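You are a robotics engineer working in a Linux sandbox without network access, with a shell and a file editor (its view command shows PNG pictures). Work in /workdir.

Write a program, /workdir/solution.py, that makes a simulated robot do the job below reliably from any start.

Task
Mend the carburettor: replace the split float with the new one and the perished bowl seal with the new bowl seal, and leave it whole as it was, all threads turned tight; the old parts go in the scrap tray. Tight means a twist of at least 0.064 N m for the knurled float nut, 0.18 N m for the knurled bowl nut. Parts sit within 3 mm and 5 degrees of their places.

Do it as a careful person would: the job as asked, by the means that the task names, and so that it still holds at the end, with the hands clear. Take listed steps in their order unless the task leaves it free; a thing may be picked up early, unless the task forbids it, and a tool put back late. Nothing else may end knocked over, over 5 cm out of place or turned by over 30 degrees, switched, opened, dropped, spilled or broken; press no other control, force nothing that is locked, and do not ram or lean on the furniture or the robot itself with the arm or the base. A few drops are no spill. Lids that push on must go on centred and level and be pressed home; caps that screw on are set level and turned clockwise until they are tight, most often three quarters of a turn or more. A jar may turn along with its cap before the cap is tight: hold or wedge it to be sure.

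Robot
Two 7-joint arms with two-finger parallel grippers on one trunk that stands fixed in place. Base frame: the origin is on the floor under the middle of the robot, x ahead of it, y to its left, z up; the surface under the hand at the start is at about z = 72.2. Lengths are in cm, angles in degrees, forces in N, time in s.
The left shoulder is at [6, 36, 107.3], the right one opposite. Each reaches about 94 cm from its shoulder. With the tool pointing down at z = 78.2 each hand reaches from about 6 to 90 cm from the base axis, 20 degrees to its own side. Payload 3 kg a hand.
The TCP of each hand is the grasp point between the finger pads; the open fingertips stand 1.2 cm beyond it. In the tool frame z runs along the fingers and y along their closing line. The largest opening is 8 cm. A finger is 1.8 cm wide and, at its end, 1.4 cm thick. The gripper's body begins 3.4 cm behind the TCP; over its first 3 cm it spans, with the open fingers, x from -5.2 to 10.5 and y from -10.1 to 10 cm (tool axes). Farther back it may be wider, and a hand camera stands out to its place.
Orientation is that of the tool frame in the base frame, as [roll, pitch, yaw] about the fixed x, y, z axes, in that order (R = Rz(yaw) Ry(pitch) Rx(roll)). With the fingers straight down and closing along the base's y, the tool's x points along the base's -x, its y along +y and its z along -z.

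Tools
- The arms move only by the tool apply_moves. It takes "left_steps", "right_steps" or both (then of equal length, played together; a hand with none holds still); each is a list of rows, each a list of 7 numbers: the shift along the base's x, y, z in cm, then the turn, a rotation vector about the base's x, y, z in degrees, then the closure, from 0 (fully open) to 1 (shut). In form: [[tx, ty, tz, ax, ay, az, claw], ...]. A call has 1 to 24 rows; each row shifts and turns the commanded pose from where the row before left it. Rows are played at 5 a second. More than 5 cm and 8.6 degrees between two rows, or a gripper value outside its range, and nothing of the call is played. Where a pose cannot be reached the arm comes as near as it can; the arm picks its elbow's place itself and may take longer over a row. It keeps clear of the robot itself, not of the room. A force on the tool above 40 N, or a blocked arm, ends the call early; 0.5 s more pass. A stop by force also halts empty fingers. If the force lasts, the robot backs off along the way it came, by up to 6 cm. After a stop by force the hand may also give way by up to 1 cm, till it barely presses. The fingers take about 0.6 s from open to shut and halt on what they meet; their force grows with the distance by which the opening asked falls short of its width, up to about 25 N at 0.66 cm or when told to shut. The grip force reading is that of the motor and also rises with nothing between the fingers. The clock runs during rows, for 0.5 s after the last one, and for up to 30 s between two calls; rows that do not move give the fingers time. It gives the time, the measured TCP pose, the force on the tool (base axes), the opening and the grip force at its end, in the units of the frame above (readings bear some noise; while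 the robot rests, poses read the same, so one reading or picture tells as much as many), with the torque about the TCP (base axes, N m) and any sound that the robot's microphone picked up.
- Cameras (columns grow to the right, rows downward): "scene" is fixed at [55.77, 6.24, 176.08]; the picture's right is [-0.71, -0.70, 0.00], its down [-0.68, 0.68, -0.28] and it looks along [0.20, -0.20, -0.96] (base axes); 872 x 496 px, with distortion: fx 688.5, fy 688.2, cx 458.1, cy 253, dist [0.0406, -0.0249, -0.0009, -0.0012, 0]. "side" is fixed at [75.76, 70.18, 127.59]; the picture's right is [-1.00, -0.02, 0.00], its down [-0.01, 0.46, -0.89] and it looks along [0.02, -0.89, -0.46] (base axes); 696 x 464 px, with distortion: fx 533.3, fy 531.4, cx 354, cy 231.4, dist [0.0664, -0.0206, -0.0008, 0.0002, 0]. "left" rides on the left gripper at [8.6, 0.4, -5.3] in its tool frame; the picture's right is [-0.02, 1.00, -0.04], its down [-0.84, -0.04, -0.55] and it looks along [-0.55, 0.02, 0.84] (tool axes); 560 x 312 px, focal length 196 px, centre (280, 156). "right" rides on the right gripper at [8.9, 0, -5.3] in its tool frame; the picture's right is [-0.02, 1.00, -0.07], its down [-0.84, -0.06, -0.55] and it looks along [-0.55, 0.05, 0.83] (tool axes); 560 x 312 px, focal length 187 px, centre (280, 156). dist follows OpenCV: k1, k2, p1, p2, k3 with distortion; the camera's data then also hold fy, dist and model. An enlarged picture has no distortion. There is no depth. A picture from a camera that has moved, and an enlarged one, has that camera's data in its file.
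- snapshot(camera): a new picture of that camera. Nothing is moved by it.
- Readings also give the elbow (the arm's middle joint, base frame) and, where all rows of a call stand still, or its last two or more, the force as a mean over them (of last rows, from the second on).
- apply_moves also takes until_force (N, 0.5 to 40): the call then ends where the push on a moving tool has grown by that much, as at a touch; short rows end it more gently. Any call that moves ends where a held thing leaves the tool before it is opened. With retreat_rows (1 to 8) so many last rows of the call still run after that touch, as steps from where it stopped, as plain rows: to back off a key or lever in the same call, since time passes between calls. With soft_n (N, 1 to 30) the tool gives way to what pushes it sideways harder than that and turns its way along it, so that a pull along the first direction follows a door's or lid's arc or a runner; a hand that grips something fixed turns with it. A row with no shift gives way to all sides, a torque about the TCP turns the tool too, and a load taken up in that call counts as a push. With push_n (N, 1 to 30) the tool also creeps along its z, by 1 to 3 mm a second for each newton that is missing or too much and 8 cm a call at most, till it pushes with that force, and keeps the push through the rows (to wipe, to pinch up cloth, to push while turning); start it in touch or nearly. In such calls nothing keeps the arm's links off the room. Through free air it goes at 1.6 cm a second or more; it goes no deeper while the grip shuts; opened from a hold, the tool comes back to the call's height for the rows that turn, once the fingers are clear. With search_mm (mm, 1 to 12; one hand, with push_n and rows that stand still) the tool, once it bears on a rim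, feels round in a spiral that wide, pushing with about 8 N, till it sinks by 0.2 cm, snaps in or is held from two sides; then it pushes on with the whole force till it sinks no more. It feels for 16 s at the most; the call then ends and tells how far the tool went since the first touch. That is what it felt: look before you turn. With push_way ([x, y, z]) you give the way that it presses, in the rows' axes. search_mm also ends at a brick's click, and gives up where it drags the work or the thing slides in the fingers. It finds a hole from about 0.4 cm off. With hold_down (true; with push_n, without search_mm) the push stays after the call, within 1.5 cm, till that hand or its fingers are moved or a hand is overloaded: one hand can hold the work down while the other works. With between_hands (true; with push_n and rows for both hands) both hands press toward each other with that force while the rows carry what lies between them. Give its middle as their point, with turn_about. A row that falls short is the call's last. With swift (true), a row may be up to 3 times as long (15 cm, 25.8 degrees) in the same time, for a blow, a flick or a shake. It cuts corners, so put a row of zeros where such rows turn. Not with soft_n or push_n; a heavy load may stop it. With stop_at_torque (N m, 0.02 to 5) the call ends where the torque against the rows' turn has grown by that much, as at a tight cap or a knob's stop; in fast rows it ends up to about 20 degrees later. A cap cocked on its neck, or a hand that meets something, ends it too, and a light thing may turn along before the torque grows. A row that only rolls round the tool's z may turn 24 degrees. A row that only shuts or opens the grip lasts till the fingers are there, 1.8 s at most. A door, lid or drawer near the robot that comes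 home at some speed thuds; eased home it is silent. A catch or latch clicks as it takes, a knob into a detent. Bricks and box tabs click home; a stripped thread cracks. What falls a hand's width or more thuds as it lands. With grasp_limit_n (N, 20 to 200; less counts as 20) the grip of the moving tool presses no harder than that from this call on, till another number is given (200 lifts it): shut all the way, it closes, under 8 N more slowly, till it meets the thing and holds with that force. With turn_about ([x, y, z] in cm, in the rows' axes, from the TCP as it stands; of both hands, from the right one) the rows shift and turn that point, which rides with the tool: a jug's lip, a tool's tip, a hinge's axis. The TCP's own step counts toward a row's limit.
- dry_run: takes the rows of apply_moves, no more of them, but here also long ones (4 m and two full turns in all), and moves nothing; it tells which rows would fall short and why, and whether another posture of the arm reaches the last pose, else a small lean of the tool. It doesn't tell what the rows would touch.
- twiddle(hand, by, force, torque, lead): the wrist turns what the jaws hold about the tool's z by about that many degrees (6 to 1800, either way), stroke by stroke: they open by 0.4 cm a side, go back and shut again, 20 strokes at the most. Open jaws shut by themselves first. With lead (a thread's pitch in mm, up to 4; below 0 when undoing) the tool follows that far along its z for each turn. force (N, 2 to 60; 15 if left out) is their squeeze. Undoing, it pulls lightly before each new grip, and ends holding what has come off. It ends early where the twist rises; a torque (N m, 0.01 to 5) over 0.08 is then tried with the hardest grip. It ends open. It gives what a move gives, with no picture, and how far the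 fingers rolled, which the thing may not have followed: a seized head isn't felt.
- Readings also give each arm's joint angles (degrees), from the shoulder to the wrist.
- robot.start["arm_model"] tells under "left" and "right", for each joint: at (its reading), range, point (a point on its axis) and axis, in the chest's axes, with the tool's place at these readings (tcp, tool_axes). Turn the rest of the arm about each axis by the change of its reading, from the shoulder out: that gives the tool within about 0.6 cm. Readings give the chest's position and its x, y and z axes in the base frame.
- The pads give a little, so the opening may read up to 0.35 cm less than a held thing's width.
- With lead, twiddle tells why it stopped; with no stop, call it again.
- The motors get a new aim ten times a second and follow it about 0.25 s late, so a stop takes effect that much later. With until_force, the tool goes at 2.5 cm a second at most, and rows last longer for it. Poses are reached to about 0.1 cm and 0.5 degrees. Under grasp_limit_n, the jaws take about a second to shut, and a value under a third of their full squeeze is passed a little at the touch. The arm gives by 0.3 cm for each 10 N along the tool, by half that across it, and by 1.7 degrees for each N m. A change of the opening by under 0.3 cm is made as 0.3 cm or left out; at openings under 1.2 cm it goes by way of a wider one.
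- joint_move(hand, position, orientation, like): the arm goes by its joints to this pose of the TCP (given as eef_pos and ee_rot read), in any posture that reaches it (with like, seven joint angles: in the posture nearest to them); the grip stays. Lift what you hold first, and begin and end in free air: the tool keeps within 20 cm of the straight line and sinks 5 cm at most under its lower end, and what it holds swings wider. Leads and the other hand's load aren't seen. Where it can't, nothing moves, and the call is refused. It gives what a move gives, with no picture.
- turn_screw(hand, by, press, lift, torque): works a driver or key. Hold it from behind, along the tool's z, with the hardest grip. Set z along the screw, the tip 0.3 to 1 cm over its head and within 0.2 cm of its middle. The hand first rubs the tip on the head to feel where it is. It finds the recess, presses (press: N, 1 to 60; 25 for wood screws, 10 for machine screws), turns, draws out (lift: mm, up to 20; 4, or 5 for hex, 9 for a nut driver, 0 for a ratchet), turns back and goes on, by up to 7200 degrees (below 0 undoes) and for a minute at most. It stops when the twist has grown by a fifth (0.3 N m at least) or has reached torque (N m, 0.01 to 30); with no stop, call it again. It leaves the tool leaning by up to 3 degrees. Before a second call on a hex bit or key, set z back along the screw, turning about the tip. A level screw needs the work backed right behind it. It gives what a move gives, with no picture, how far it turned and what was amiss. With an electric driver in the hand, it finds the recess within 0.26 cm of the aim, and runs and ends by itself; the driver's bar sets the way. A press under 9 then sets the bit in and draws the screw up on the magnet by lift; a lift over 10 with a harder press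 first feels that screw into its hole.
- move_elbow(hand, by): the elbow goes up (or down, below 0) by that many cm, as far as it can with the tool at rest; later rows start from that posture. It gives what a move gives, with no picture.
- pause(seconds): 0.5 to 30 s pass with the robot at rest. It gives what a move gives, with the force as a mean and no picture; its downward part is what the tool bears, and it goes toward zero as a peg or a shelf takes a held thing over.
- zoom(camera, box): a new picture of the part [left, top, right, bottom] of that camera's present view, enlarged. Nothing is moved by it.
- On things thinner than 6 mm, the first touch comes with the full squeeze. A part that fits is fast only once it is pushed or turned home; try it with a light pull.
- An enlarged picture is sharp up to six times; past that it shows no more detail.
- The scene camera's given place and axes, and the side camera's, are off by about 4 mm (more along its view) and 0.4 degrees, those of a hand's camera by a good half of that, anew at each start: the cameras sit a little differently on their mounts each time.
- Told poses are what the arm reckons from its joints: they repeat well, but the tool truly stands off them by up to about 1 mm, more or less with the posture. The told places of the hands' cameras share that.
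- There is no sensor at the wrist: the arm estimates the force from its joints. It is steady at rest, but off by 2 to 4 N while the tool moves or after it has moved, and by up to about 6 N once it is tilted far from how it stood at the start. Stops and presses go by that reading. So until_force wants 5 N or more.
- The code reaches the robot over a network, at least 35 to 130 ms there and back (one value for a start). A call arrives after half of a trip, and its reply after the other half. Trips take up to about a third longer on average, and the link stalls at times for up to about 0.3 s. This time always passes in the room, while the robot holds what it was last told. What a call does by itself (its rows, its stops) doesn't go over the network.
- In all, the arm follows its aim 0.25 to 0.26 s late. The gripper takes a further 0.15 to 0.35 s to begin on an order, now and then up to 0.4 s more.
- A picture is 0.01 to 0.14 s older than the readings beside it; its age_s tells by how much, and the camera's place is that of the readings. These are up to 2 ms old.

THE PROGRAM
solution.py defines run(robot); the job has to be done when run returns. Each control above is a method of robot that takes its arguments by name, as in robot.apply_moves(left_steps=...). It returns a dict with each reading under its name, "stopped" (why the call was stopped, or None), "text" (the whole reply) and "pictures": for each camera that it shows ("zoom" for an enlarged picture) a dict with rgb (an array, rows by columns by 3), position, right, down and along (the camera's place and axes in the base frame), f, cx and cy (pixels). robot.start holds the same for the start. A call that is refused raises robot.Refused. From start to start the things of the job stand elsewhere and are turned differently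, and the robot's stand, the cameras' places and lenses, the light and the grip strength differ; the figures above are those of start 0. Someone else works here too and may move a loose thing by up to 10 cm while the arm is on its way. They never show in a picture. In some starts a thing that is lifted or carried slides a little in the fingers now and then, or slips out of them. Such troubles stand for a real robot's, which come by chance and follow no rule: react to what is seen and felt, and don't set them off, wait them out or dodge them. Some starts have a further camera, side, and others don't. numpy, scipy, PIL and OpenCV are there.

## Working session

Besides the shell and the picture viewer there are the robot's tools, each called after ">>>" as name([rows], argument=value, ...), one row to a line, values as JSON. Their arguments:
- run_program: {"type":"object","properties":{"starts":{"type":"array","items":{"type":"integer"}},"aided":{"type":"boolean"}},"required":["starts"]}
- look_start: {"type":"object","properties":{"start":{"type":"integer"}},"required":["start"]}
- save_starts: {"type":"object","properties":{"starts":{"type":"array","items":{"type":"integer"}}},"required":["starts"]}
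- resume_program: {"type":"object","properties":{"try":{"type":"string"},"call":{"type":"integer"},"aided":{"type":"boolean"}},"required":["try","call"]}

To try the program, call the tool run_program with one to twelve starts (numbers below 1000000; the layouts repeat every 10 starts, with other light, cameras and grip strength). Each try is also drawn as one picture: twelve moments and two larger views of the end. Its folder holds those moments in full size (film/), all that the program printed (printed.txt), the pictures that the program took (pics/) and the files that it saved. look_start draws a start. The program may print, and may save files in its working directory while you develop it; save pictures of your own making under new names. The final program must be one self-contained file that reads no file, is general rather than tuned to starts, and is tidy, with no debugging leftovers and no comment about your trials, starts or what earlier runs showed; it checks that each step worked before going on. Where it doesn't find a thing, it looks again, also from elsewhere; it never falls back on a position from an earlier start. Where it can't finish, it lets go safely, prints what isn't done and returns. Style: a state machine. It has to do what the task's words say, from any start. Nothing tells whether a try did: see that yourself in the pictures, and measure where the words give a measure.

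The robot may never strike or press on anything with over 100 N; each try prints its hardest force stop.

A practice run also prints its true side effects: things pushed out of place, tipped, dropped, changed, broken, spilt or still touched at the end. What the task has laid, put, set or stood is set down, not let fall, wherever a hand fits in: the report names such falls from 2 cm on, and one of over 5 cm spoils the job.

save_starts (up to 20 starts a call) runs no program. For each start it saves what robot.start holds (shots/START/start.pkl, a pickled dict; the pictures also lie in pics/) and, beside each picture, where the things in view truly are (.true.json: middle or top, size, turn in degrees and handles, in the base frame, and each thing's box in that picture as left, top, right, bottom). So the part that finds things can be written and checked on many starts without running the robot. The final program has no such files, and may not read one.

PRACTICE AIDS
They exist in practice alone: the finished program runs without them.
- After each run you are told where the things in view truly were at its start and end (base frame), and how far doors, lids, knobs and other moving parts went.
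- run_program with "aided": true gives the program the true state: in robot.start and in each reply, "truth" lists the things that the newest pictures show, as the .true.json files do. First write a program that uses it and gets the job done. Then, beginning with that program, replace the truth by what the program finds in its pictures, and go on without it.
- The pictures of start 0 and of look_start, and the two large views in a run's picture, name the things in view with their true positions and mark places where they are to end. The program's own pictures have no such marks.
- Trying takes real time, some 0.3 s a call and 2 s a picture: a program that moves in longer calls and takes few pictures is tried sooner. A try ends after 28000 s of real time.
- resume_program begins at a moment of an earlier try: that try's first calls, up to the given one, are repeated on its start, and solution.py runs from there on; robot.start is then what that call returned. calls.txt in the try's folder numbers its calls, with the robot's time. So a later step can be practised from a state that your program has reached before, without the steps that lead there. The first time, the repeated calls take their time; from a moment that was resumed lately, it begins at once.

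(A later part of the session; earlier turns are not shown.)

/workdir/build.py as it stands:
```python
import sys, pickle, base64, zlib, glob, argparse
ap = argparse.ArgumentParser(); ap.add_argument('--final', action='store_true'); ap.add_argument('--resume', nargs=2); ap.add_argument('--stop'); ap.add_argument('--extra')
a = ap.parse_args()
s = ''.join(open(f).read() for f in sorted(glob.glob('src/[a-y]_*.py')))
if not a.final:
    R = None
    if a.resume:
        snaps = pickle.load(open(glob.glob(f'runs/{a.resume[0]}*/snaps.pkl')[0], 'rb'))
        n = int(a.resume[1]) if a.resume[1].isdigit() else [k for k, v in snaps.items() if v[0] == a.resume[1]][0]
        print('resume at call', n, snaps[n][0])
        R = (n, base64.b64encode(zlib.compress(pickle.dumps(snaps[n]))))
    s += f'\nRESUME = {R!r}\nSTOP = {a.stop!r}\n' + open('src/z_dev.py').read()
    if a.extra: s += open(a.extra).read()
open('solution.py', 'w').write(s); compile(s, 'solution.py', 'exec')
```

```bash
cd /workdir && cat src/e_handling.py
```

```text
# ---------------------------------------------------------------- finding, taking and carrying parts

class Handling(Bench):
    SURE = 0.62
    LIKELY = 0.45

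    # ---- moving about

    def glide(self, hand, goal, within=0.4):
        """Goes up or down; beside the carburettor slowly and by feel."""
        low = self.axis is not None and min(hand.pos[2], goal[2]) < self.stud_top
        if not (low and 3.5 < distance(goal, self.axis) < 14):
            hand.move(goal, step=2.2, within=within)
        elif hand.feel(goal, force=12, step=0.5):
            raise Trouble(f"the {hand.side} hand touched something beside the carburettor")

    def rise(self, hand, extra=0.0):
        if hand.pos[2] < self.cruise + extra - 0.5:
            self.glide(hand, point(hand.pos, self.cruise + extra))

    def park(self, hand):
        if not hand.parked:
            self.rise(hand, 6)
            hand.swing(-10 * hand.sign, 35)
            hand.parked = True

    def park_all(self):
        for hand in self.hands:
            self.park(hand)

    def route(self, hand, xy, angles):
        """Level poses to a place. The hand turns in easy reach, away from the carburettor; upright, if by much."""
        here, there = np.r_[hand.pos[:2], self.cruise, hand.angles], np.r_[xy[:2], self.cruise, angles]

        def carried(end, spot):
            return end[3] + hand.yaw_for(spot, 0) - hand.yaw_for(end, 0), *end[4:]

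        def ease(spot):
            spare = min(hand.spare_reach(spot, turn) for turn in (carried(here, spot), (0, 0, 0), carried(there, spot)))
            return min(distance(spot, self.axis), 19) + 10 * min(spare, 0)

        pivot = max(np.linspace(point(here, self.table + 4), point(there, self.table + 4), 13), key=ease)
        before, after = (np.r_[pivot[:2], self.cruise, carried(end, pivot)] for end in (here, there))
        upright = [np.r_[pose[:4], 0, 0] for pose in (before, after) if abs(after[3] - before[3]) > 25]
        corners = [here, before, *upright, after, there]
        return np.vstack([np.linspace(start, end, 25) for start, end in zip(corners, corners[1:])])

    def lowest_heights(self, poses):
        """Heights along a route that keep the held part as low as the things on its way allow."""
        things = self.obstacles(self.held)
        shape = np.vstack([hand_shape(self.holder.width), self.bulk])
        heights = []
        for pose in poses:
            points = (point(pose, 0) + attitude(*pose[3:]).apply(shape))[:, None]
            over = distance(points, things) < things[:, 2] + 1.5 + 0.2 * things[:, 3]
            heights.append(np.max(np.maximum(over * things[:, 3], 1.5) + 0.9 - points[..., 2]))
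        return self.table + np.max(heights - 2.5 * distance(poses[:, None], poses), 1)

    def travel(self, hand, xy, angles, opening=None):
        """Brings a hand over a place, the other out of the way. With a part it keeps low, so that a fall is short."""
        self.park(self.hands[hand is self.hands[0]])
        if hand.parked or hand.contorted:
            self.rise(hand, 6)
            hand.swing(hand.yaw_for(xy, 0), 63)
        if hand is not self.holder:
            self.rise(hand)
            hand.opening = hand.opening if opening is None else opening
        for _ in range(3):
            poses = self.route(hand, xy, angles)
            if hand is self.holder:
                poses[:, 2] = self.lowest_heights(poses)
                if poses[0, 2] > hand.pos[2] + 0.5:
                    self.glide(hand, poses[0, :3])
            if hand.follow(poses, 4.0):
                raise Trouble(f"the {hand.side} hand was stopped: {hand.stopped}")
            if np.linalg.norm(hand.pos - poses[-1, :3]) < 0.5 and np.abs(hand.angles - angles).max() < 2:
                return
            hand.aim = hand.pos.copy()
        raise Trouble(f"the {hand.side} hand does not reach {np.round(xy, 1)}")

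    # ---- looking

    def look(self, camera):
        return View(self.robot.snapshot(camera=camera)["pictures"][camera])

    def look_closer(self, camera, spot, half, wide=None):
        box = (wide or self.look(camera)).box_around(spot, half)
        return View(self.robot.zoom(camera=camera, box=box)["pictures"]["zoom"])

    def unclaimed(self, plan, part):
        """The cells of a plan that show neither the carburettor nor another part that this one could be taken for."""
        if part.floor > TRAY_RIM:
            return np.abs(distance(plan.xy, self.axis) - part.radius - 1) < 1
        free = np.ones(plan.seen.shape, bool)
        for z, radius in ((0, 4.5), (3, 4.5), (5, 4.5), (7, 2.5), (9, 2.5), (10.5, 2), (12, 1)):
            middle, edge = plan.shadow(point(self.axis, self.table) + self.size * np.array([(0, 0, z), (radius, 0, z)]))
            free &= distance(plan.xy, middle) > distance(edge, middle)
        for other in self.lying_about(part):
            free &= distance(plan.xy, other.at) >= (3 * part.is_ring if other.is_ring else 1.5)
        return free

    def sightings(self, view, part, around, half, step, count=1):
        """The likeliest places of a part in a view, the best first: score, middle, whether upside down, heading."""
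        floor = self.table + part.floor
        plan, scores = match_flat(view, part, around, floor, half, step)
        found = [(score, xy, bool(part.under_rims) and shows_underside(plan, part, xy), None)
                 for score, xy in plan.peaks(scores * self.unclaimed(plan, part) * within_reach(plan.xy, 92), count)]
        if found[0][0] < self.SURE and not part.is_thin:
            plan, scores, headings = match_on_side(view, part, around, floor, half, step)
            found += [(score, xy, False, plan.at(headings, xy))
                      for score, xy in plan.peaks(scores * self.unclaimed(plan, part) * within_reach(plan.xy, 92), count)]
        return sorted(found, key=lambda item: -item[0])

    def spot_part(self, hand, part):
        """Looks for a part from over its last known place, notes how it lies if it is seen, and gives the score."""
        wide = self.look(hand.side)
        error = turned(hand.sight_error, hand.yaw)

        def examine(xy):
            close = self.look_closer(hand.side, point(xy, self.table + part.lying_top), part.radius + 4, wide)
            best = self.sightings(close, part, xy, 2.5, 0.07)[0]
            may_lean = self.tray.holds(best[1], -3) or distance(best[1], self.axis) < 8
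            if may_lean and part.height < part.radius and part.floor < TRAY_RIM and 0.3 < best[0] < 0.75:
                middle = point(best[1], self.table + 0.4 * part.radius + part.height)
                score, xy, _ = match_ring(close, part, middle, 1.2, True)
                if score > best[0]:
                    return score, xy, False, None
            return best

        found = [examine(part.at + error)]
        if found[0][0] < self.SURE and part.floor < TRAY_RIM:
            found += [examine(xy) for _, xy, _, _ in self.sightings(wide, part, part.at, 14, 0.12, 2)[:3]]
        score, xy, upside_down, heading = max(found, key=lambda item: item[0])
        if score >= self.LIKELY:
            part.at, part.upside_down, part.heading = xy - error, upside_down, heading
            part.place = self.place_at(part)
            if part.floor < TRAY_RIM:
                part.floor = TRAY_FLOOR * self.tray.holds(part.at) + PLATE_TOP * self.plate.holds(part.at)
        return score

    def place_at(self, part):
        """A part is in the tray if it is clear of the rim; one that could not be moved may touch it."""
        margin = part.radius + 0.8 if self.setbacks < 4 else 0.75 * part.radius
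        return "tray" if self.tray.holds(part.at, margin) else "table"

    def look_for(self, part, xy, floor=0.0):
        """Takes a hand's camera over a place to look for a part there, and gives the score."""
        hand = self.nearest_hand(xy)
        part.place, part.at, part.floor, part.heading = "lost", xy, floor, None
        yaw = hand.yaw_for(xy, 0)
        beyond = max(1 - hand.spare_reach(point(xy, self.cruise)), 0)
        if 4 < distance(xy, self.axis) < 18 or beyond:
            toward = yaw + 180 if beyond else bearing(self.axis - xy)
            yaw = hand.yaw_for(xy, np.clip(hand.twist_for(xy, toward, 45), -90, 180))
        self.travel(hand, xy - beyond * direction(hand.yaw_for(xy, 0)), (yaw, 0, 0), FULL_OPENING)
        return self.spot_part(hand, part)

    def places_to_look(self, part, last):
        """Where a part was last, where the scene camera sees its like, and all round the carburettor."""
        if last is not None:
            yield last
        self.park_all()
        wide = self.look("scene")
        found = []
        for side in (-28, 0, 28):
            middle = self.axis + direction(self.front + 90) * side
            view = self.look_closer("scene", point(middle, self.table), 23, wide)
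            found += self.sightings(view, part, middle, 28, 0.12, 3)
        places = []
        for _, xy, _, _ in sorted(found, key=lambda item: -item[0]):
            if all(distance(xy, other) > 4 for other in places):
                places.append(xy)
        yield from places[:3]
        yield from (self.axis + 9 * direction(self.front + angle) for angle in (0, 70, -70, 140, -140))

    def search_table(self, part, last, least_score):
        """Looks for a lost part all over the table; true if it is found."""
        return any(self.look_for(part, xy) >= least_score for xy in self.places_to_look(part, last))

    # ---- taking and leaving

    def hold(self, hand, part, *widths):
        """Shuts the fingers on a part and checks by their opening that it is that part."""
        opening = hand.opening
        width = hand.grip() if opening else hand.width
        if all(abs(width - expected) > 0.25 for expected in widths or [part.grip_width]):
            part.place, part.at = "lost", hand.pos[:2]
            hand.grip(max(opening, width + 0.9))
            raise Trouble(f"the fingers shut to {width} cm instead of on the {part.name}")
        self.setbacks, self.failed_yaws = 0, []
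        self.held, self.holder, part.place, part.floor = part, hand, "hand", 0.0
        hand.least_width = hand.width - 0.3
        underside = point(-part.grip_offset(hand.yaw), -self.hang(part)) + np.vstack([circle(part.radius), 0 * UP])
        self.bulk = hand.rot.inv().apply(underside)

    def release(self, place, at=None, opening=None):
        hand, part = self.holder, self.held
        self.held = self.holder = None
        part.place, part.at, hand.least_width = place, at, 0.0
        hand.grip(opening or hand.width + 0.9)

    def approach(self, hand, part, angles, opening):
        """Hovers over a part and has a last look at it; false if it is seen to lie otherwise than was thought."""
        at, was_upright, heading = part.at, part.is_upright, part.heading or 0
        self.travel(hand, at + part.grip_offset(angles[0]), angles, opening)
        self.spot_part(hand, part)
        turn = ((part.heading or 0) - heading + 90) % 180 - 90
        agrees = distance(part.at, at) < 1 and part.is_upright == was_upright and abs(turn) <= 20
        part.doubts = 0 if agrees or part.doubts > 1 and distance(part.at, at) < 1.5 else part.doubts + 1
        return not part.doubts

    def pick(self, hand, part, angles, crosswise=False):
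        """Grips a part that lies about; false if it has turned out to lie otherwise.

        A first squeeze crosswise to the final grip sets it exactly on the tool's axis.
        """
        yaw, tilt, _ = angles
        opening = min(part.grip_width + 2, FULL_OPENING)
        if not self.approach(hand, part, (yaw - 90 * hand.sign * crosswise, tilt, 0), opening):
            return False
        self.failed_yaws.append(yaw)
        xy = part.at + part.grip_offset(yaw)
        z = self.table + part.floor + self.hang(part) + 0.006 * abs(tilt)
        self.glide(hand, point(xy, self.table + max(part.lying_top, TRAY_RIM) + TIP + 1.2), within=0.15)
        if hand.lower(xy, z, 0.8 * part.is_thin) and hand.pos[2] > z + 0.65:
            part.place = "lost"
            raise Trouble(f"the fingers met something on their way to the {part.name}")
        if crosswise:
            z = hand.pos[2] if part.is_thin else z
            hand.grip()
            across = direction(hand.yaw + 90)
            xy = xy + across * ((hand.pos[:2] - xy) @ across)
            hand.grip(opening)
            hand.move(point(xy, z + 0.3), angles, within=0.06)
            hand.lower(xy, z, 0.6 * part.is_thin)
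        self.hold(hand, part, *([] if part.heading is None else [part.grip_width, part.height - 0.05]))
        return True

    def resting_tcp(self, xy, angles, floor=0.0):
        """Where the TCP is when the held part rests with its middle at xy."""
        offset = attitude(*angles).apply(self.bulk)[:, :2].mean(0)
        return point(xy - offset, self.table + floor + self.hang(self.held))

    def set_down(self, xy, angles, floor=0.0):
        """Lowers the held part till it rests with its middle at xy, and gives where that is."""
        hand, tcp = self.holder, self.resting_tcp(xy, angles, floor)
        self.failed_spots.append(xy)
        self.travel(hand, tcp, angles)
        if hand.pos[2] > tcp[2] + 4:
            self.glide(hand, tcp + 3.5 * UP)
        if not hand.lower(tcp, tcp[2], 1.2) or hand.pos[2] > tcp[2] + 2.5:
            raise Trouble(f"the {self.held.name} found nothing to rest on")
        self.failed_spots.pop()
        return xy + (hand.pos - tcp)[:2]

    def resting_place(self, *hands):
        """A spot for the held part and the angles to leave it with. One that is not upright gets room to be tipped."""
        hand, part = self.holder, self.held
        for spot in self.free_spots(part, hand, *hands):
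            if part.is_upright:
                gap, angles = self.stance(hand, part, spot, hand.twist, [self.level_tilt()])
                if (gap > 1 and hand.reaches(self.resting_tcp(spot, angles), angles)
                        and all(self.stance(other, part, spot, 0, [0], not part.is_ring)[0] > 1.3 for other in hands)):
                    return spot, angles
            elif all(self.tipping_yaw(hand, part, spot, hand.yaw_for(spot, twist)) is not None for twist in (75, 105)):
                return spot, (hand.yaw_for(spot, 90 * (hand.width > part.grip_width - 0.3)), 0, 0)
        raise Trouble(f"there is no room on the table for the {part.name}")

    def level_tilt(self):
        """The hand's tilt with which the held part is level."""
        return min(range(-44, 24, 2), key=lambda tilt: np.ptp(attitude(0, tilt).apply(self.bulk)[:, 2]))

    def put_aside(self, *hands):
        """Sets the held part down where its holder and these hands reach it, and sees where the camera puts it."""
        hand, part = self.holder, self.held
        spot, angles = self.resting_place(*hands)
        spot = self.set_down(spot, angles)
        squashed = part.is_ring and hand.width > 1
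        self.release("table", spot, squashed * (2 * part.radius + 1.2))
        self.rise(hand)
        seen = self.spot_part(hand, part) >= self.SURE and distance(part.at, spot) < 0.8
        if seen and hand is self.worker and angles[1] == 0 and part.is_upright and part is not self.bowl:
            hand.sight_error += 0.5 * turned(part.at - spot, -hand.yaw)

    def tip_over(self, part):
        """Turns a fallen part over by a quarter, always the same way round, or first takes it where there is room."""
        hand = self.nearest_hand(part.at)
        yaw = self.tipping_yaw(hand, part, part.at, part.heading)
        if yaw is None or part.floor:
            self.shift(part)
        elif self.approach(hand, part, (yaw, 0, 0), part.grip_width + 1.6):
            before, after = ((yaw, tilt, 0) for tilt in self.TIPPING)
            middle = point(part.at, self.table + part.lying_top / 2)
            depth = UP * max(1.8 - part.lying_top / 2, 0.3)
            tcp = middle - attitude(*before).apply(depth)
            hand.move(tcp + (part.lying_top + 1) * UP, before, within=0.15)
            hand.lower(tcp, tcp[2])
            self.hold(hand, part)
            hand.move(tcp + 1.5 * UP)
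            hand.move(middle + 1.5 * UP - attitude(*after).apply(depth), after)
            hand.lower(hand.pos, self.table + 1)
            self.release("table", middle[:2])
            self.travel(hand, part.at, (yaw, 0, 0))
            self.spot_part(hand, part)

    def shift(self, part, *hands):
        """Takes a part from an awkward place to a better one."""
        hand = max(self.hands, key=lambda each: min(self.stance(each, part, part.at)[0], 0.6)
                   - 0.001 * distance(part.at, each.shoulder))
        gap, angles = self.stance(hand, part, part.at)
        if gap < -1.7:
            part.place = "lost"
            raise Trouble(f"the {part.name} lies out of reach")
        if self.pick(hand, part, angles):
            pipes = self.obstacles(part)[:len(BODY)]
            overhang = np.max(pipes[:, 2] + part.radius - distance(pipes, part.at))
            if overhang > 0 and hand.pos[2] < self.table + 4:
                hand.feel(hand.pos + point((overhang + 0.5) * direction(bearing(part.at - self.axis)), 0.5), 8, 0.3)
            self.put_aside(*hands)

    def fetch(self, hand, part, twist=0, exactly=False):
        """Gets a part that lies about into that hand, upright."""
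        for _ in range(16):
            if self.held is part and self.holder is hand:
                return
            if self.held is part:
                self.put_aside(hand)
            elif part.place == "lost":
                break
            elif not part.is_upright:
                self.tip_over(part)
            else:
                gap, angles = self.stance(hand, part, part.at, twist, [0], exactly)
                if gap > 0.8 and not part.floor:
                    self.pick(hand, part, angles, exactly)
                else:
                    self.shift(part, hand)
        raise Trouble(f"the {part.name} could not be picked up")
```

```bash
cd /workdir && cat src/f_repair.py | head -c 29000
```

```text
# ---------------------------------------------------------------- the steps of the job

class Repair(Handling):

    def __init__(self, robot):
        super().__init__(robot)
        self.lookouts = cycle([None, *self.hands])
        self.nudges = cycle([(0, 0), (0.7, 180), (0, 90), (0.7, 270)])

    # ---- getting to know the bench

    def survey(self):
        """Finds the carburettor, the tray, the new parts and the free table: by the scene camera, else by a hand's."""
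        self.park_all()
        hand = next(self.lookouts)
        if hand:
            hand.move(np.array([55, -10 * hand.sign, 104.0]), (0, 0, 0), FULL_OPENING)
        camera = hand.side if hand else "scene"
        wide = self.look(camera)
        plan, scores = match_carburettor(wide, self.bowl, self.bowl_nut, (70, 0), 45, 0.2, SIZES)
        found = []
        for _, xy in plan.peaks(scores, 3):
            close = self.look_closer(camera, point(xy, self.table + 5), 11, wide)
            near, likeness = match_carburettor(close, self.bowl, self.bowl_nut, xy, 2, 0.15, SIZES)
            score, xy = near.best(likeness)
            plate, front = max(match_plate(close, xy, self.table, size) for size in SIZES)
            found.append((score + plate, xy, front))
        score, self.axis, self.front = max(found, key=lambda item: item[0])
        self.tray = match_tray(wide, self.axis, self.table, 60)
        if score < 0.9 or self.tray is None:
            raise Trouble("the carburettor or the scrap tray is not in sight")
        self.worker = self.nearest_hand(self.axis)
        for part in (self.new_float, self.new_seal):
            plan, scores = match_flat(wide, part, self.axis, self.table, 45, 0.15, SIZES[1:-1])
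            score, xy = plan.best(scores * self.unclaimed(plan, part) * within_reach(plan.xy, 88))
            part.place, part.at = ("table", xy) if score > self.SURE else ("lost", None)
        self.map_room(wide)

    def map_room(self, view):
        """Notes for each spot round the carburettor how far it is from any edge or thing that will stay."""
        plan = Plan(view, point(self.axis, self.table), 50, 0.5)
        bare = (plan.edge < max(0.06, 4 * np.median(plan.edge[plan.seen]))) & plan.seen
        for part in self.lying_about(None):
            bare |= distance(plan.xy, part.at) < part.radius + 2.5
        bare |= distance(plan.xy, self.axis) < 11
        gap = cv2.distanceTransform(bare.astype(np.uint8), cv2.DIST_L2, 5) * plan.step
        regions = cv2.connectedComponents((gap > 2).astype(np.uint8))[1]
        self.room = plan, gap * (regions == plan.at(regions, self.axis))

    def measure(self):
        """Finds the axis from two opposite sides, then the heights of the nut and of the table by touch."""
        hand, nut = self.worker, self.bowl_nut
        found = []
        for view in self.opposite_views(11, 6.5):
            plan, scores = match_carburettor(view, self.bowl, nut, self.axis, 4.5, 0.1, np.geomspace(0.8, 1.4, 17))
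            found.append(plan.best(scores))
        if min(score for score, _ in found) < 0.25:
            raise Trouble("the hand camera does not see the bowl nut")
        error = np.mean([xy for _, xy in found], 0) - self.axis
        for xy in (self.axis, self.tray.middle, *(part.at for part in self.lying_about(None))):
            xy += error
        hand.move(point(self.axis, self.table + self.height + TIP), opening=0)
        top = self.touch_height(self.axis, self.table + 9)
        spots = self.free_spots(nut, hand)
        if not spots:
            raise Trouble("there is no free table in sight")
        self.travel(hand, spots[0], self.stance(hand, nut, spots[0], tilts=[0])[1])
        hand.move(point(spots[0], top - nut.top * min(SIZES) + TIP + 1), step=2)
        table = self.touch_height(spots[0], self.table - 3)
        if not 0.85 < (top - table) / nut.top < 1.25:
            raise Trouble("what was touched is not as high as the carburettor")
        self.table, self.height, self.size = table, top - table, (top - table) / nut.top
        for part in self.parts:
            part.resize(self.size)

    def opposite_views(self, height, half):
        """Close views of the carburettor from two sides, whose errors cancel."""
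        hand = self.worker
        for twist in (180, 0):
            self.travel(hand, self.axis, (hand.yaw_for(self.axis, twist), 0, 0), opening=0)
            yield self.look_closer(hand.side, point(self.axis, self.table + height), half)

    def touch_height(self, xy, lowest):
        hand, last = self.worker, np.inf
        while hand.feel(point(xy, lowest + TIP)):
            if last - hand.pos[2] < 0.1:
                return hand.pos[2] - TIP
            last = hand.pos[2]
        raise Trouble("nothing was there to touch")

    def find_new_parts(self):
        self.locate(self.new_float)
        self.locate(self.new_seal)

    def locate(self, part):
        """Finds a part if it is lost. It may have fallen onto the stud, beside it, or anywhere on the table."""
        if part.place != "lost":
            return
        last = part.at
        near = last is not None and distance(last, self.axis) < 10
        for on_stud, on_table in ((0.54, self.SURE), (0.49, 0.53), (0.44, self.LIKELY)):
            if near and self.bowl_nut.place != "carburettor" and self.search_carburettor(part, on_stud):
                return
            if self.search_table(part, last, on_table):
                return
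            near = True
        part.place, part.at = "lost", None
        raise Missing(f"the {part.name} was not found")

    def search_carburettor(self, part, least_score):
        """Looks and feels for a lost part on top of the carburettor; true if it is there."""
        hand = self.worker
        if part.is_ring:
            found = self.ring_on_stud(part)[0] > least_score
        elif part.radius < 1.5 and self.look_for(part, self.axis, part.seat) > least_score:
            return True
        else:
            self.straddle(part, self.untried_yaw())
            found = abs(hand.grip() - part.grip_width) < 0.25
            hand.grip(max(hand.width, part.grip_width) + 1.2)
        part.place, part.floor = "stud" if found else "lost", 0.0
        return found

    # ---- working on the stud

    def seat_height(self, part):
        """The height of the TCP that holds a fitted part."""
        return self.table + part.seat + self.hang(part)

    def untried_yaw(self):
        """A yaw for work on the stud that changes after each trouble."""
        return self.worker.yaw_for(self.axis, (0, 90, 0, 45, 135)[self.setbacks % 5])

    def straddle(self, part, yaw):
        """Lowers the open fingers round a part's seat."""
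        hand, z = self.worker, self.seat_height(part)
        self.travel(hand, self.axis, (yaw, 0, 0), 1.2 * part.grip_width + 1.3)
        hand.move(point(self.axis, self.table + self.height + TIP + 1.2), within=0.1)
        if hand.lower(self.axis, z, 0.6 * part.is_thin) and hand.pos[2] > z + 0.35:
            raise Trouble(f"the fingers met something on their way to the {part.name}")

    def is_home(self, part):
        """Feels with the fingertips, close by the stud, whether a part's top is at its height."""
        hand, top = self.worker, self.table + part.top
        above = point(self.axis, max(self.stud_top, top) + TIP + 0.7)
        if distance(hand.pos, self.axis) > 0.5:
            self.travel(hand, self.axis, (hand.yaw_for(self.axis, 0), 0, 0))
        hand.move(above + UP, step=2)
        hand.grip(max(part.radius, 1.1 * self.size))
        hand.move(above, within=0.08)
        hand.lower(self.axis, top + TIP, 0.9)
        error = hand.pos[2] - TIP - top
        self.rise(hand)
        part.place = "carburettor" if abs(error) < 0.25 else "stud"
        return part.place == "carburettor"

    def is_on_thread(self):
        """Pulls lightly at the held nut."""
        return self.worker.feel(self.worker.pos + 0.7 * UP, force=6.5, step=0.1)

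    def unscrew(self, nut):
        """Undoes a nut stroke by stroke. The grips on it also tell exactly where the axis is."""
        hand = self.worker
        start = hand.stroke_yaws(self.axis)[0]
        lead = nut.pitch * hand.STROKE / 360
        opening = nut.grip_width + 1.2
        self.straddle(nut, start + 180)
        if nut is self.bowl_nut and nut.place == "carburettor":
            for yaw in (start + 180, start + 90):
                hand.swivel(point(self.axis, self.seat_height(nut)), yaw)
                self.grip_nut(nut, 1.0)
                hand.grip(opening)
        for stroke in range(24):
            hand.swivel(point(self.axis, self.seat_height(nut) + min(stroke, 7) * lead), start)
            self.grip_nut(nut, 0.5 * (nut.place == "carburettor"))
            hand.roll(-hand.STROKE, lead)
            if not self.is_on_thread():
                return
            self.grip_nut(nut, 0.5)
            hand.grip(opening)
        raise Trouble(f"the {nut.name} does not come off")

    def grip_nut(self, nut, trust=0.0):
        """Shuts the fingers on a fast nut. That draws the hand onto the axis along their closing line."""
        hand = self.worker
        if abs((hand.grip() if hand.opening else hand.width) - nut.grip_width) > 0.6:
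            nut.place, nut.at = "lost", self.axis
            raise Trouble(f"the fingers shut to {hand.width} cm instead of on the {nut.name}")
        across = direction(hand.yaw + 90)
        self.axis = self.axis + trust * across * ((hand.pos[:2] - self.axis) @ across)

    def draw_off(self):
        """Lifts the held part clear of the stud."""
        hand = self.holder
        clear = point(hand.pos, self.stud_top + 0.7 - hand.rot.apply(self.bulk)[:, 2].min())
        if hand.pos[2] < clear[2] - 0.2 and hand.feel(clear, force=30, step=0.45):
            raise Trouble(f"the {self.held.name} is stuck")

    def remove(self, part):
        if part.pitch:
            self.unscrew(part)
        else:
            self.straddle(part, self.untried_yaw())
        part.upside_down, part.heading = False, None
        self.hold(self.worker, part)
        self.draw_off()

    def take_off(self, part):
        """Takes a part off the carburettor; one that is to go back on is set aside."""
        self.locate(part)
        if part.place in ("carburettor", "stud"):
            self.remove(part)
            if part is not self.old_float:
                self.put_aside()

    def lower_onto_stud(self, part, twist, z):
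        """Fetches a part and lowers it on the axis till it rests; gives how far over z the TCP then is."""
        hand = self.worker
        if part.place == "stud":
            self.remove(part)
            self.put_aside()
        self.fetch(hand, part, twist, exactly=True)
        angles = (hand.yaw_for(self.axis, twist), 0, 0)
        self.travel(hand, self.axis, angles)
        if part is self.bowl:
            hand.lower(self.axis, hand.pos[2] - part.height + 0.5)
        hand.move(point(self.axis, hand.pos[2]), angles, within=0.06)
        hand.lower(self.axis, z, 0.9)
        for _ in range(2):
            if hand.pos[2] > z + 0.35:
                hand.feel_round()
                hand.lower(hand.pos, z, 0.9)
        return hand.pos[2] - z

    def slip_on(self, part):
        """Lowers a part over the stud onto its seat."""
        self.locate(part)
        if part.place == "stud" and self.is_home(part):
            return
        if self.lower_onto_stud(part, 0, self.seat_height(part)) > 1:
            raise Trouble(f"the {part.name} does not go over the stud")
        if part is self.bowl:
            self.worker.feel(self.worker.pos - 1.5 * UP, force=12, step=0.12)
        self.release("stud")
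        if not self.is_home(part):
            raise Trouble(f"the {part.name} is not on its seat")

    def start_nut(self, nut):
        """Sets a nut on its thread and turns it, lightly pressed, till it holds."""
        hand = self.worker
        self.locate(nut)
        twist = np.mean(hand.TWISTS) + hand.sign * hand.STROKE / 2
        if self.lower_onto_stud(nut, twist, self.seat_height(nut) + THREAD_TURNS * nut.pitch) > 0.5:
            raise Trouble(f"the {nut.name} does not sit on its thread")
        hand.roll(hand.STROKE, push_n=5)
        if not self.is_on_thread():
            raise Trouble(f"the {nut.name} did not take its thread")
        self.release("stud")

    def screw_down(self, nut, least_torque):
        """Runs a started nut down and tightens it till the wrist feels more than the least torque."""
        hand, z = self.worker, self.seat_height(nut)
        start = hand.stroke_yaws(self.axis)[1]
        lead = nut.pitch * hand.STROKE / 360
        for stroke in range(1, 7):
            hand.swivel(point(self.axis, z + THREAD_TURNS * nut.pitch - stroke * lead), start)
            self.grip_nut(nut)
            hand.roll(hand.STROKE, -lead)
            hand.grip(nut.grip_width + 1.2)
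        for by, spare in ((900, 0.03), (900, 0.02), (360, 0.01), (360, 0.003)):
            hand.swivel(point(self.axis, z + nut.pitch), start - 60)
            if hand.tighten(by, nut.pitch, least_torque + spare):
                hand.swivel(point(self.axis, z), hand.yaw)
                hand.tighten(60, nut.pitch, least_torque + 0.05)
                if self.is_home(nut):
                    return
                break
        raise Trouble(f"the {nut.name} did not come tight on its seat")

    # ---- the seals

    def beside_stud(self, tilt):
        """Angles that bring the fingers down to the seal, the palm beside the stud, the tips clear of the pipes."""
        hand = self.worker
        yaw = self.front - 50 * hand.sign
        return hand.yaw_for(self.axis, hand.twist_for(self.axis, yaw, 100)), tilt, 0

    def grip_across(self, seal, middle, angles):
        """Grips a seal that lies round the stud from outside, and gives where its middle is in the tool frame."""
        hand, ahead = self.worker, direction(angles[0])
        room_for_palm = ahead * max((self.axis - middle[:2]) @ ahead - 0.45, 0)
        tcp = middle + point(room_for_palm, 0) - attitude(*angles).apply([-0.15, 0, -0.15])
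        self.travel(hand, tcp, angles, 2 * seal.radius + 0.7)
        hand.move(tcp + 7 * UP, within=0.15)
        if hand.lower(tcp, tcp[2]) and hand.pos[2] > tcp[2] + 0.8:
            raise Trouble(f"the fingers met something on their way to the {seal.name}")
        self.hold(hand, seal, 2 * seal.radius - 0.1)
        self.bulk = hand.rot.inv().apply(middle - hand.pos + circle(seal.radius))
        return self.bulk.mean(0) * (1, 0, 1)

    def pull_seal(self):
        """Lifts the perished seal off, gripped across, and sets it aside.

        Clear of the stud it squashes and would sink out of the pads, so it is stood on edge on the spigot for that.
        """
        hand, seal = self.worker, self.old_seal
        self.locate(seal)
        if seal.place == "stud":
            self.press_seal(seal)
        elif seal.place != "carburettor":
            return
        middle = point(self.axis, self.table + seal.seat + seal.height / 2)
        in_hand = self.grip_across(seal, middle, self.beside_stud(-40))
        yaw = hand.yaw_for(self.axis, 70)

        def pose(aside, tilt, gap=0.85):
            spot = point(self.axis - aside * direction(yaw), self.table + SPIGOT_TOP * self.size + seal.radius + gap)
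            return spot - attitude(yaw, tilt).apply(in_hand), (yaw, tilt, 0)

        if hand.feel(point(hand.pos, pose(0, -40)[0][2]), force=30, step=0.3):
            raise Trouble("the perished seal is stuck")
        hand.least_width = 0.55 * seal.radius
        hand.move(*pose(0.25, 37.5))
        for aside in (1.2, 2.0):
            if hand.width > 1.5 * seal.radius:
                hand.move(*pose(aside * self.size, 44.5))
        hand.move(*pose(11, -40, 3))
        self.put_aside(self.nearest_hand(self.tray.middle))

    def lay_seal(self):
        """Takes the new seal by its wall and lays it on the spigot, the hand leaning away from the stud."""
        hand, seal = self.worker, self.new_seal
        self.locate(seal)
        if seal.place == "stud":
            return
        self.fetch(hand, seal, 90 * hand.sign)
        angles = (hand.yaw_for(self.axis, 90 * hand.sign), 0, -13)
        offset = -attitude(*angles).apply([0, -np.mean(seal.rims) + 0.06, TIP - seal.height / 2])
        tcp = point(self.axis, self.table + SPIGOT_TOP * self.size + 0.6) + offset
        self.travel(hand, tcp, angles)
        hand.lower(tcp, tcp[2] + 1.0)
        hand.move(point(tcp, hand.pos[2]), angles, within=0.06)
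        hand.lower(tcp, tcp[2])
        if hand.pos[2] > tcp[2] + 0.9:
            raise Trouble("the new seal does not go over the stud")
        self.release("stud", opening=0.95)
        hand.move(point(tcp, hand.pos[2] + 5), step=0.6)

    def ring_on_stud(self, seal):
        """Looks straight down on the stud: how surely a seal is round it, its middle, and its low side if it has one."""
        hand, angles = self.worker, self.beside_stud(-35)
        self.travel(hand, self.axis - attitude(*angles).apply(CAMERA)[:2], angles, FULL_OPENING)
        height = self.table + seal.top + 0.3
        view = self.look_closer(hand.side, point(self.axis, height), 5)
        stud = find_stud(view, point(self.axis, self.stud_top - 2))
        score, xy, heading = *match_ring(view, seal, point(stud, height), 0.4, False)[:2], None
        if is_crossed(view, point(stud, self.table + SPIGOT_TOP * self.size), 0.9 * self.size, 1.8 * self.size):
            askew, middle, low_side = match_ring(view, seal, point(stud, height), 0.3, True, 1 / 42)
            askew = max(askew, 0.3) + 0.15
            if askew > score:
                score, xy, heading = askew, middle, low_side
        return score, xy - stud + self.axis, heading

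    def level_seal(self, seal):
        """Grips a seal that is askew across its level diameter and sets it on again, a little otherwise each time."""
        hand = self.worker
        _, xy, heading = self.ring_on_stud(seal)
        angles = home = self.beside_stud(-44)
        z = self.table + seal.top + 0.25
        higher, aside = next(self.nudges)
        if heading is None:
            middle, seat = point(xy, z), point(self.axis + 0.15 * direction(aside), z)
        else:
            middle, seat = point(xy, z + higher), point(self.axis, z)
            choices = [(hand.yaw_for(xy, twist), -44, 0) for twist in range(80, 187, 2)]
            angles = max(choices, key=lambda choice: abs(direction(choice[0]) @ direction(heading))
                         + min(hand.spare_reach(middle, choice) + 0.5, 0))
        tcp = seat - attitude(*home).apply(self.grip_across(seal, middle, angles))
        hand.feel(point(hand.pos, tcp[2] + 3), force=15, step=0.4)
        hand.move(tcp + 3 * UP, home, step=0.8, within=0.08)
        hand.feel(tcp, force=14)
        self.release("stud", opening=2 * seal.radius + 0.7)

    def press_seal(self, seal):
        """Presses a seal home with a fingertip on either side of the spigot, once it is seen to lie level on it."""
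        hand, angles = self.worker, self.beside_stud(-35)
        tcp = point(self.axis, self.table + seal.top) - attitude(*angles).apply([-0.7, 0, TIP - 0.05])
        for least_score in (0.5, 0.45, 0.4, 0.3):
            score, _, heading = self.ring_on_stud(seal)
            if score > least_score and heading is None:
                self.travel(hand, tcp, angles, 2 * seal.rims[1] + 0.25)
                hand.move(tcp + 7 * UP, within=0.15)
                hand.lower(tcp, tcp[2] + 1.3)
                hand.move(point(tcp, hand.pos[2]), within=0.06)
                hand.feel(tcp - 1.6 * UP, force=29, step=0.13)
                if abs(hand.pos[2] - tcp[2]) < 0.3:
                    seal.place = "carburettor"
                    self.rise(hand)
                    return
            self.level_seal(seal)
        raise Trouble(f"the {seal.name} lies askew")

    # ---- the scrap

    def scrap(self, part):
        """Sets an old part down in its half of the scrap tray, and sees that it is in there."""
        self.locate(part)
        if part.place == "tray":
            return
        hand = self.nearest_hand(self.tray.middle)
        spot, angles = self.tray_spot(hand, part)
        self.fetch(hand, part, 170)
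        spot = self.set_down(spot, angles, TRAY_FLOOR)
        self.release("tray", spot)
        self.rise(hand)
        tray = match_tray(self.look(hand.side), spot, self.table, 25)
        if tray is None or distance(tray.middle, self.tray.middle) > 2:
            self.park(hand)
            self.tray = match_tray(self.look("scene"), self.axis, self.table, 60) or tray or self.tray
            self.travel(hand, spot, angles)
        part.place, part.floor = self.place_at(part), TRAY_FLOOR
        self.spot_part(hand, part)
        if part.place != "tray":
            raise Trouble(f"the {part.name} does not lie in the tray")

    def tray_spot(self, hand, part):
        middle, (length, width) = self.tray.middle, self.tray.sides
        twist = (hand.twist_for(middle, self.tray.along + 90, 0) - 80) % 180 + 80
        yaw = hand.yaw_for(middle, twist)
        spot = middle + turned((max(width / 2 - part.radius - 2.5, 0), length * (-0.2 if part.is_ring else 0.19)), yaw)
        yaw = hand.yaw_for(middle, np.clip(twist, 140, 185))
        for tilt in self.TILTS:
            if hand.spare_reach(point(spot + part.grip_offset(yaw), self.table + 2), (yaw, tilt, 0)) > 0:
                return spot, (yaw, tilt, 0)
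        raise Trouble("the scrap tray is out of reach")

    # ---- after a trouble

    def recover(self):
        """Frees the hands. A part that is still held is set aside; one that has slipped out or sticks counts as lost."""
        self.setbacks += 1
        if self.held:
            try:
                self.holder.check_hold()
                self.holder.grip()
                if distance(self.holder.pos, self.axis) < 4:
                    self.draw_off()
            except Trouble:
                self.release("lost", self.holder.pos[:2])
        if self.held:
            self.put_aside()
        for hand in self.hands:
            if hand.pos[2] < self.cruise - 0.5:
                if not hand.opening and hand.width > 0.2:
                    hand.grip(hand.width + 0.9)
                hand.feel(hand.pos + 3 * UP, force=20, step=0.4)
                self.rise(hand)

    def let_go(self):
        """Leaves the bench as safely as it can."""
        for step in (self.recover, lambda: self.held and self.release("lost"), self.park_all):
            try:
                step()
            except (Trouble, self.robot.Refused) as trouble:
                print(f"While letting go: {trouble}")
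```

```bash
cd /workdir && cat src/f_repair.py | tail -c +29001; cat src/g_main.py src/z_dev.py; cat x4.py; cat ed.py f.sh
```

```text
# ---------------------------------------------------------------- the state machine

TRIES = 9


def states(job):
    """The states in their order: the name, the step, and how many states to go back after a trouble."""
    return [("find the things", job.survey, 0),
            ("measure the carburettor", job.measure, 1),
            ("find the new parts", job.find_new_parts, 0),
            ("take off the bowl nut", lambda: job.take_off(job.bowl_nut), 0),
            ("take off the fibre washer", lambda: job.take_off(job.washer), 0),
            ("take off the bowl", lambda: job.take_off(job.bowl), 0),
            ("take off the float nut", lambda: job.take_off(job.float_nut), 0),
            ("take off the split float", lambda: job.take_off(job.old_float), 0),
            ("scrap the split float", lambda: job.scrap(job.old_float), 1),
            ("take off the perished seal", job.pull_seal, 0),
            ("scrap the perished seal", lambda: job.scrap(job.old_seal), 1),
            ("lay on the new seal", job.lay_seal, 0),
            ("press the new seal home", lambda: job.press_seal(job.new_seal), 1),
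            ("fit the new float", lambda: job.slip_on(job.new_float), 0),
            ("start the float nut", lambda: job.start_nut(job.float_nut), 0),
            ("tighten the float nut", lambda: job.screw_down(job.float_nut, 0.064), 1),
            ("fit the bowl", lambda: job.slip_on(job.bowl), 0),
            ("fit the fibre washer", lambda: job.slip_on(job.washer), 0),
            ("start the bowl nut", lambda: job.start_nut(job.bowl_nut), 0),
            ("tighten the bowl nut", lambda: job.screw_down(job.bowl_nut, 0.18), 1),
            ("take the hands away", job.park_all, 0)]


def run(robot):
    job = Repair(robot)
    machine = states(job)
    state, recovering, troubles = 0, False, Counter()
    while state < len(machine):
        name, step, back = machine[state]
        try:
            if recovering:
                job.recover()
                state, recovering = state - back, False
            else:
                step()
                state += 1
        except (Trouble, robot.Refused) as trouble:
            print(f"Trouble in '{name}': {trouble}")
            recovering = True
            troubles[name] += TRIES / 2 if isinstance(trouble, Missing) else 1
            if troubles[name] >= TRIES:
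                job.let_go()
                print("Not done:", ", ".join(name for name, _, _ in machine[state:]))
                return
    print("The carburettor is mended, and the old parts are in the scrap tray.")


# ================= development wrapper
import pickle, base64, time, traceback, json, inspect
_LOG = open('log.txt', 'w'); _SAMPLES = []
def log(*a):
    print(*a, file=_LOG); _LOG.flush()
def _r(v, n=2): return np.round(np.asarray(v, float), n).tolist()
class Proxy:
    def __init__(s, robot, n=0):
        s._r = robot; s.start = robot.start; s.Refused = robot.Refused; s.n = n; s.T = {}; s.job = None
    def __getattr__(s, name):
        def call(**kw):
            rep = inject(s, name, kw) if 'inject' in globals() else None
            rep = rep or getattr(s._r, name)(**kw); s.n += 1
            who = [f.function for f in inspect.stack(0)[1:7] if f.function not in ('play', 'follow', 'call', '<lambda>', '<genexpr>', 'run', 'step', 'w')][:3]
            t = rep.get('truth'); ch = ''
            if t:
                for o in (t['things'] if isinstance(t, dict) else t):
                    v = (o.get('centre', o.get('top')), o.get('tilt'), o.get('yaw'))
                    if s.T.get(o['name']) != v: ch += f" [{o['name']} {v[0]} t{v[1]} y{v[2]}]"
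                    s.T[o['name']] = v
            h = kw.get('hand') or ('left' if 'left_steps' in kw else 'right' if 'right_steps' in kw else None)
            opt = {k: (round(v, 3) if isinstance(v, float) else v) for k, v in kw.items() if not k.endswith('steps') and k != 'hand'}
            if h:
                skip = ('time_s', 'left_', 'right_', 'chest', 'right joints', 'left joints', 'stops so far')
                ex = ' | '.join(l for l in rep['text'].split('\n') if not l.startswith(skip)).replace('the force on the tool changed by as much as was asked', 'TOUCH')
                rows = np.array(kw.get(h+'_steps', [[0]*7]))
                e = (Rotation.from_euler('xyz', rep[h+'_ee_rot'], degrees=True)*FINGERS_DOWN.inv()).as_euler('ZYX', degrees=True)*[1,-1,1]
                log(s.n, rep['time_s'], '<'.join(who), h[0].upper(), f"n{len(rows)} d{_r(rows[:,:3].sum(0))} o{8-8*rows[-1,6]:.1f}", opt or '', 'p', rep[h+'_eef_pos'], 'a', _r(e,1), 'F', rep[h+'_ft_force'], 'w', rep[h+'_width'], 'g', rep[h+'_gripper_force'], 'q', [round(x) for x in rep[h+'_joint angles']], ex[:160], ch)
            else:
                log(s.n, name, '<'.join(who), opt, ch)
                for cam, p in rep.get('pictures', {}).items():
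                    q = dict(p); q['rgb'] = cv2.imencode('.png', np.ascontiguousarray(p['rgb'][..., ::-1]))[1]
                    j = s.job
                    pickle.dump(dict(n=s.n, cam=kw.get('camera'), kind=name, who=who, pic=q, truth=dict(s.T), table=j.table, size=j.size, axis=j.axis, state=_STATE[0], part=_STATE[1]), _PICS); _PICS.flush()
            return rep
        return call
_STATE = ['', '']; _PICS = open('views.pkl', 'wb')
def _dump(job):
    d = {k: v for k, v in job.__dict__.items() if k not in ('robot', 'hands', 'parts', 'worker', 'held', 'holder', 'room', 'lookouts', 'nudges', 'tray') and not isinstance(v, Part)}
    d['_parts'] = [dict(p.__dict__) for p in job.parts]
    d['_hands'] = [{k: v for k, v in h.__dict__.items() if k != 'robot'} for h in job.hands]
    d['_ix'] = [None if x is None else L.index(x) for x, L in ((job.worker, job.hands), (job.holder, job.hands), (job.held, job.parts))]
    d['_tray'] = None if job.tray is None else dict(job.tray.__dict__)
    d['_room'] = None if job.room is None else (job.room[0].xy[0, 0], job.room[0].step, job.room[1].astype(np.float16))
    return d
def _load(job, d):
    for p, v in zip(job.parts, d.pop('_parts')): p.__dict__.update(v)
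    for p, v in zip(job.hands, d.pop('_hands')): p.__dict__.update(v)
    a, b, c = d.pop('_ix')
    job.worker = None if a is None else job.hands[a]; job.holder = None if b is None else job.hands[b]; job.held = None if c is None else job.parts[c]
    t = d.pop('_tray'); job.tray = t and Rectangle(**t)
    room = d.pop('_room')
    if room:
        pl = Plan.__new__(Plan); pl.step = room[1]; t = np.arange(len(room[2]))*room[1]
        pl.xy = np.stack(np.meshgrid(room[0][0]+t, room[0][1]+t), -1); job.room = pl, room[2].astype(float)
    job.__dict__.update(d)
_states, _run, _spot, _best = states, run, Handling.spot_part, Plan.best
def spot_part(self, hand, part, *a, **k):
    _STATE[1] = part.name
    r = _spot(self, hand, part, *a, **k); log('   SPOT', part.name, round(r, 2), part.place, None if part.at is None else _r(part.at), 'floor', round(part.floor, 1), 'U' * int(part.upside_down), part.heading, 'err', _r(hand.sight_error)); _STATE[1] = ''
    return r
Handling.spot_part = spot_part
def best(self, scores):
    r = _best(self, scores)
    if 0 < r[0] < 2 and inspect.stack(0)[1].function != 'match_ring': log('      best', round(r[0], 2), _r(r[1]), inspect.stack(0)[1].function)
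    return r
Plan.best = best
def states(job):
    job.robot.job = job
    S = _states(job); snaps = {}
    skip = [None]
    if RESUME:
        import zlib
        skip[0], d = pickle.loads(zlib.decompress(base64.b64decode(RESUME[1]))); _load(job, d)
    def wrap(name, f):
        def step():
            if skip[0] and skip[0] != name: return
            if skip[0] and 'before' in globals(): before(job)
            skip[0] = None
            if STOP and name == STOP: raise SystemExit
            _STATE[0] = name; log('=====', name, 'call', job.robot.n, 'axis', None if job.axis is None else _r(job.axis), 'table', round(job.table, 2), 'size', round(job.size, 3), 'front', job.front, 'real', round(time.time()-_T0))
            snaps[job.robot.n] = (name, pickle.loads(pickle.dumps(_dump(job)))); pickle.dump(snaps, open('snaps.pkl', 'wb'))
            try: return f()
            except Trouble as e:
                log('!!!!! TROUBLE', name, e); print(job.robot.n, end=' '); raise
        return step
    return [(s[0], wrap(s[0], s[1]), *s[2:]) for s in S]
_T0 = time.time()
def run(robot):
    p = Proxy(robot, RESUME[0] if RESUME else 0)
    if RESUME: p.start = robot.pause(seconds=0.5); p.n += 1
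    try: _run(p)
    except SystemExit: pass
    except Trouble: pass
    except Exception: log(traceback.format_exc()); print(traceback.format_exc()[-600:])
    print('real', round(time.time()-_T0))
def rel(job, name='perished bowl seal'):
    if name not in job.robot.T: return
    h = job.worker; c, t, y = job.robot.T[name]
    log('      REL', _r(h.rot.inv().apply(np.array(c) - h.pos)), 'tilt', t, 'w', h.width, 'dz', round(c[2]-h.pos[2], 2))
_home, _onto = Repair.is_home, Repair.lower_onto_stud
def _h(self, part):
    rise = self.rise
    def r(h):
        if distance(h.pos, self.axis) < 0.5: log('   HOME', part.name, round(h.pos[2] - TIP - self.table - part.top, 2))
        rise(h)
    self.rise = r
    try: return _home(self, part)
    finally: del self.rise
def _o(self, part, *a):
    r = _onto(self, part, *a); log('   ONTO', part.name, round(r, 2)); return r
Repair.is_home, Repair.lower_onto_stud = _h, _o
_mh = Repair.ring_on_stud
def _m(*a):
    r = _mh(*a); log('   RING', round(r[0], 2), _r(r[1]), r[2:]); return r
Repair.ring_on_stud = _m

# slip injection: while a part is held and moving, open the claw for a moment
import random
RATE = 1/45.0   # per second of holding
_rng = random.Random(); _seen = Counter(); ONLY = None; LIMIT = 1
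def inject(p, name, kw):
    job = p.job
    if name != 'apply_moves' or not job or not job.held or 'push_n' in kw: return None
    key = job.holder.side + '_steps'
    if key not in kw: return None
    rows = np.array(kw[key])
    if not np.abs(rows[:, :6]).sum() or (ONLY and job.held.name not in ONLY): return None
    who = [f.function for f in inspect.stack(0)]
    if 'is_on_thread' in who or 'roll' in who or _seen[_STATE[0]] >= LIMIT: return None
    for i in range(len(rows)):
        if _rng.random() < RATE*0.25:
            _seen[_STATE[0]] += 1
            if i:
                rep = p._r.apply_moves(**{**kw, key: rows[:i].tolist()})
                if rep['stopped']: return rep
                p.n += 1
            rest = rows[i:i+4].copy(); rest[:, 6] = 1 - min(8, job.holder.width + (3.3 if job.held.is_ring and 1 < job.holder.width < 4 else 0.5))/8
            rep = p._r.apply_moves(**{**kw, key: rest.tolist()}); p.n += 1
            log('   INJECT', job.held.name, 'row', i, who[2:7]); print('INJECT', job.held.name, round(rep[job.holder.side+'_eef_pos'][2]-job.table, 1), round(float(distance(rep[job.holder.side+'_eef_pos'], job.axis)), 1), end=' | ')
            return p._r.apply_moves(**{key: [[0]*6+[1]]})
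    return None
def sub(path, old, new):
    s = open('/workdir/src/' + path).read()
    assert s.count(old) == 1, (path, s.count(old), old[:60])
    open('/workdir/src/' + path, 'w').write(s.replace(old, new))
def between(path, start, end, new):
    s = open('/workdir/src/' + path).read()
    assert s.count(start) == 1, (path, s.count(start), start)
    i = s.index(start); j = s.index(end, i + len(start)) if end else len(s)
    open('/workdir/src/' + path, 'w').write(s[:i] + new + s[j:])
#!/bin/bash
./lg.sh $1 $2 $3 500 | grep -v "swing\|rise<" | sed -e 's/ n[0-9]* d\[[^]]*\]//' -e 's/the force on the tool passed its limit/LIMIT/; s/(the readings are from after the stop)//' | cut -c1-${4:-180}
```

```bash
cd /workdir && ls runs | tail -15; cat lg.sh st.sh; awk 'length > 120 {print FILENAME": "FNR": "length}' src/[a-g]_*.py; python3 build.py --final && python3 -m pyflakes solution.py 2>&1 | head; wc solution.py
```

```text
050_start6
050_start8
050_start9
051_start0
051_start1
051_start2
051_start22
051_start24
051_start3
051_start4
051_start5
051_start6
051_start7
051_start8
051_start9
#!/bin/bash
# usage: lg.sh run [from [to [width]]]
awk -v a=${2:-0} -v b=${3:-99999} '$1+0>0{n=$1+0} n>=a && n<=b' runs/$1/log.txt | grep -v "^      best" | grep -vE "^[0-9]+ (snapshot|zoom) .*} $" | sed -e 's/; the commanded pose[^[]*//' -e 's/stopped in row \([0-9]*\) ([a-z]* hand): /r\1 /' -e "s/{'until_force': \([0-9.]*\)}/uf\1/" -e 's/, /,/g' -e 's/perished bowl seal/OS/g' -e 's/new bowl seal/NS/g' -e 's/knurled //g' -e 's/^\([0-9]*\) [0-9.]* /\1 /' -e 's/ g [0-9.]* / /' -e "s/ ${Q:-q} \[[^]]*\]//" -e 's/\.0\([],]\)/\1/g' -e 's/ err \[.*//' | cut -c1-${4:-230}
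#!/bin/bash
# usage: st.sh run "state" [width]
awk -v s="===== $2" 'index($0,"=====")==1{on=(index($0,s)==1)} on' runs/$1/log.txt | grep -v "^      best" | sed -e 's/; the commanded pose[^[]*//' -e 's/stopped in row \([0-9]*\) ([a-z]* hand): /r\1 /' -e "s/'until_force'/uf/" -e 's/, /,/g' | cut -c1-${3:-260}
src/b_vision.py: 153: 121
src/e_handling.py: 111: 122
src/f_repair.py: 350: 121
src/f_repair.py: 440: 121
python3.13: No module named pyflakes
 1536  8961 76205 solution.py
```

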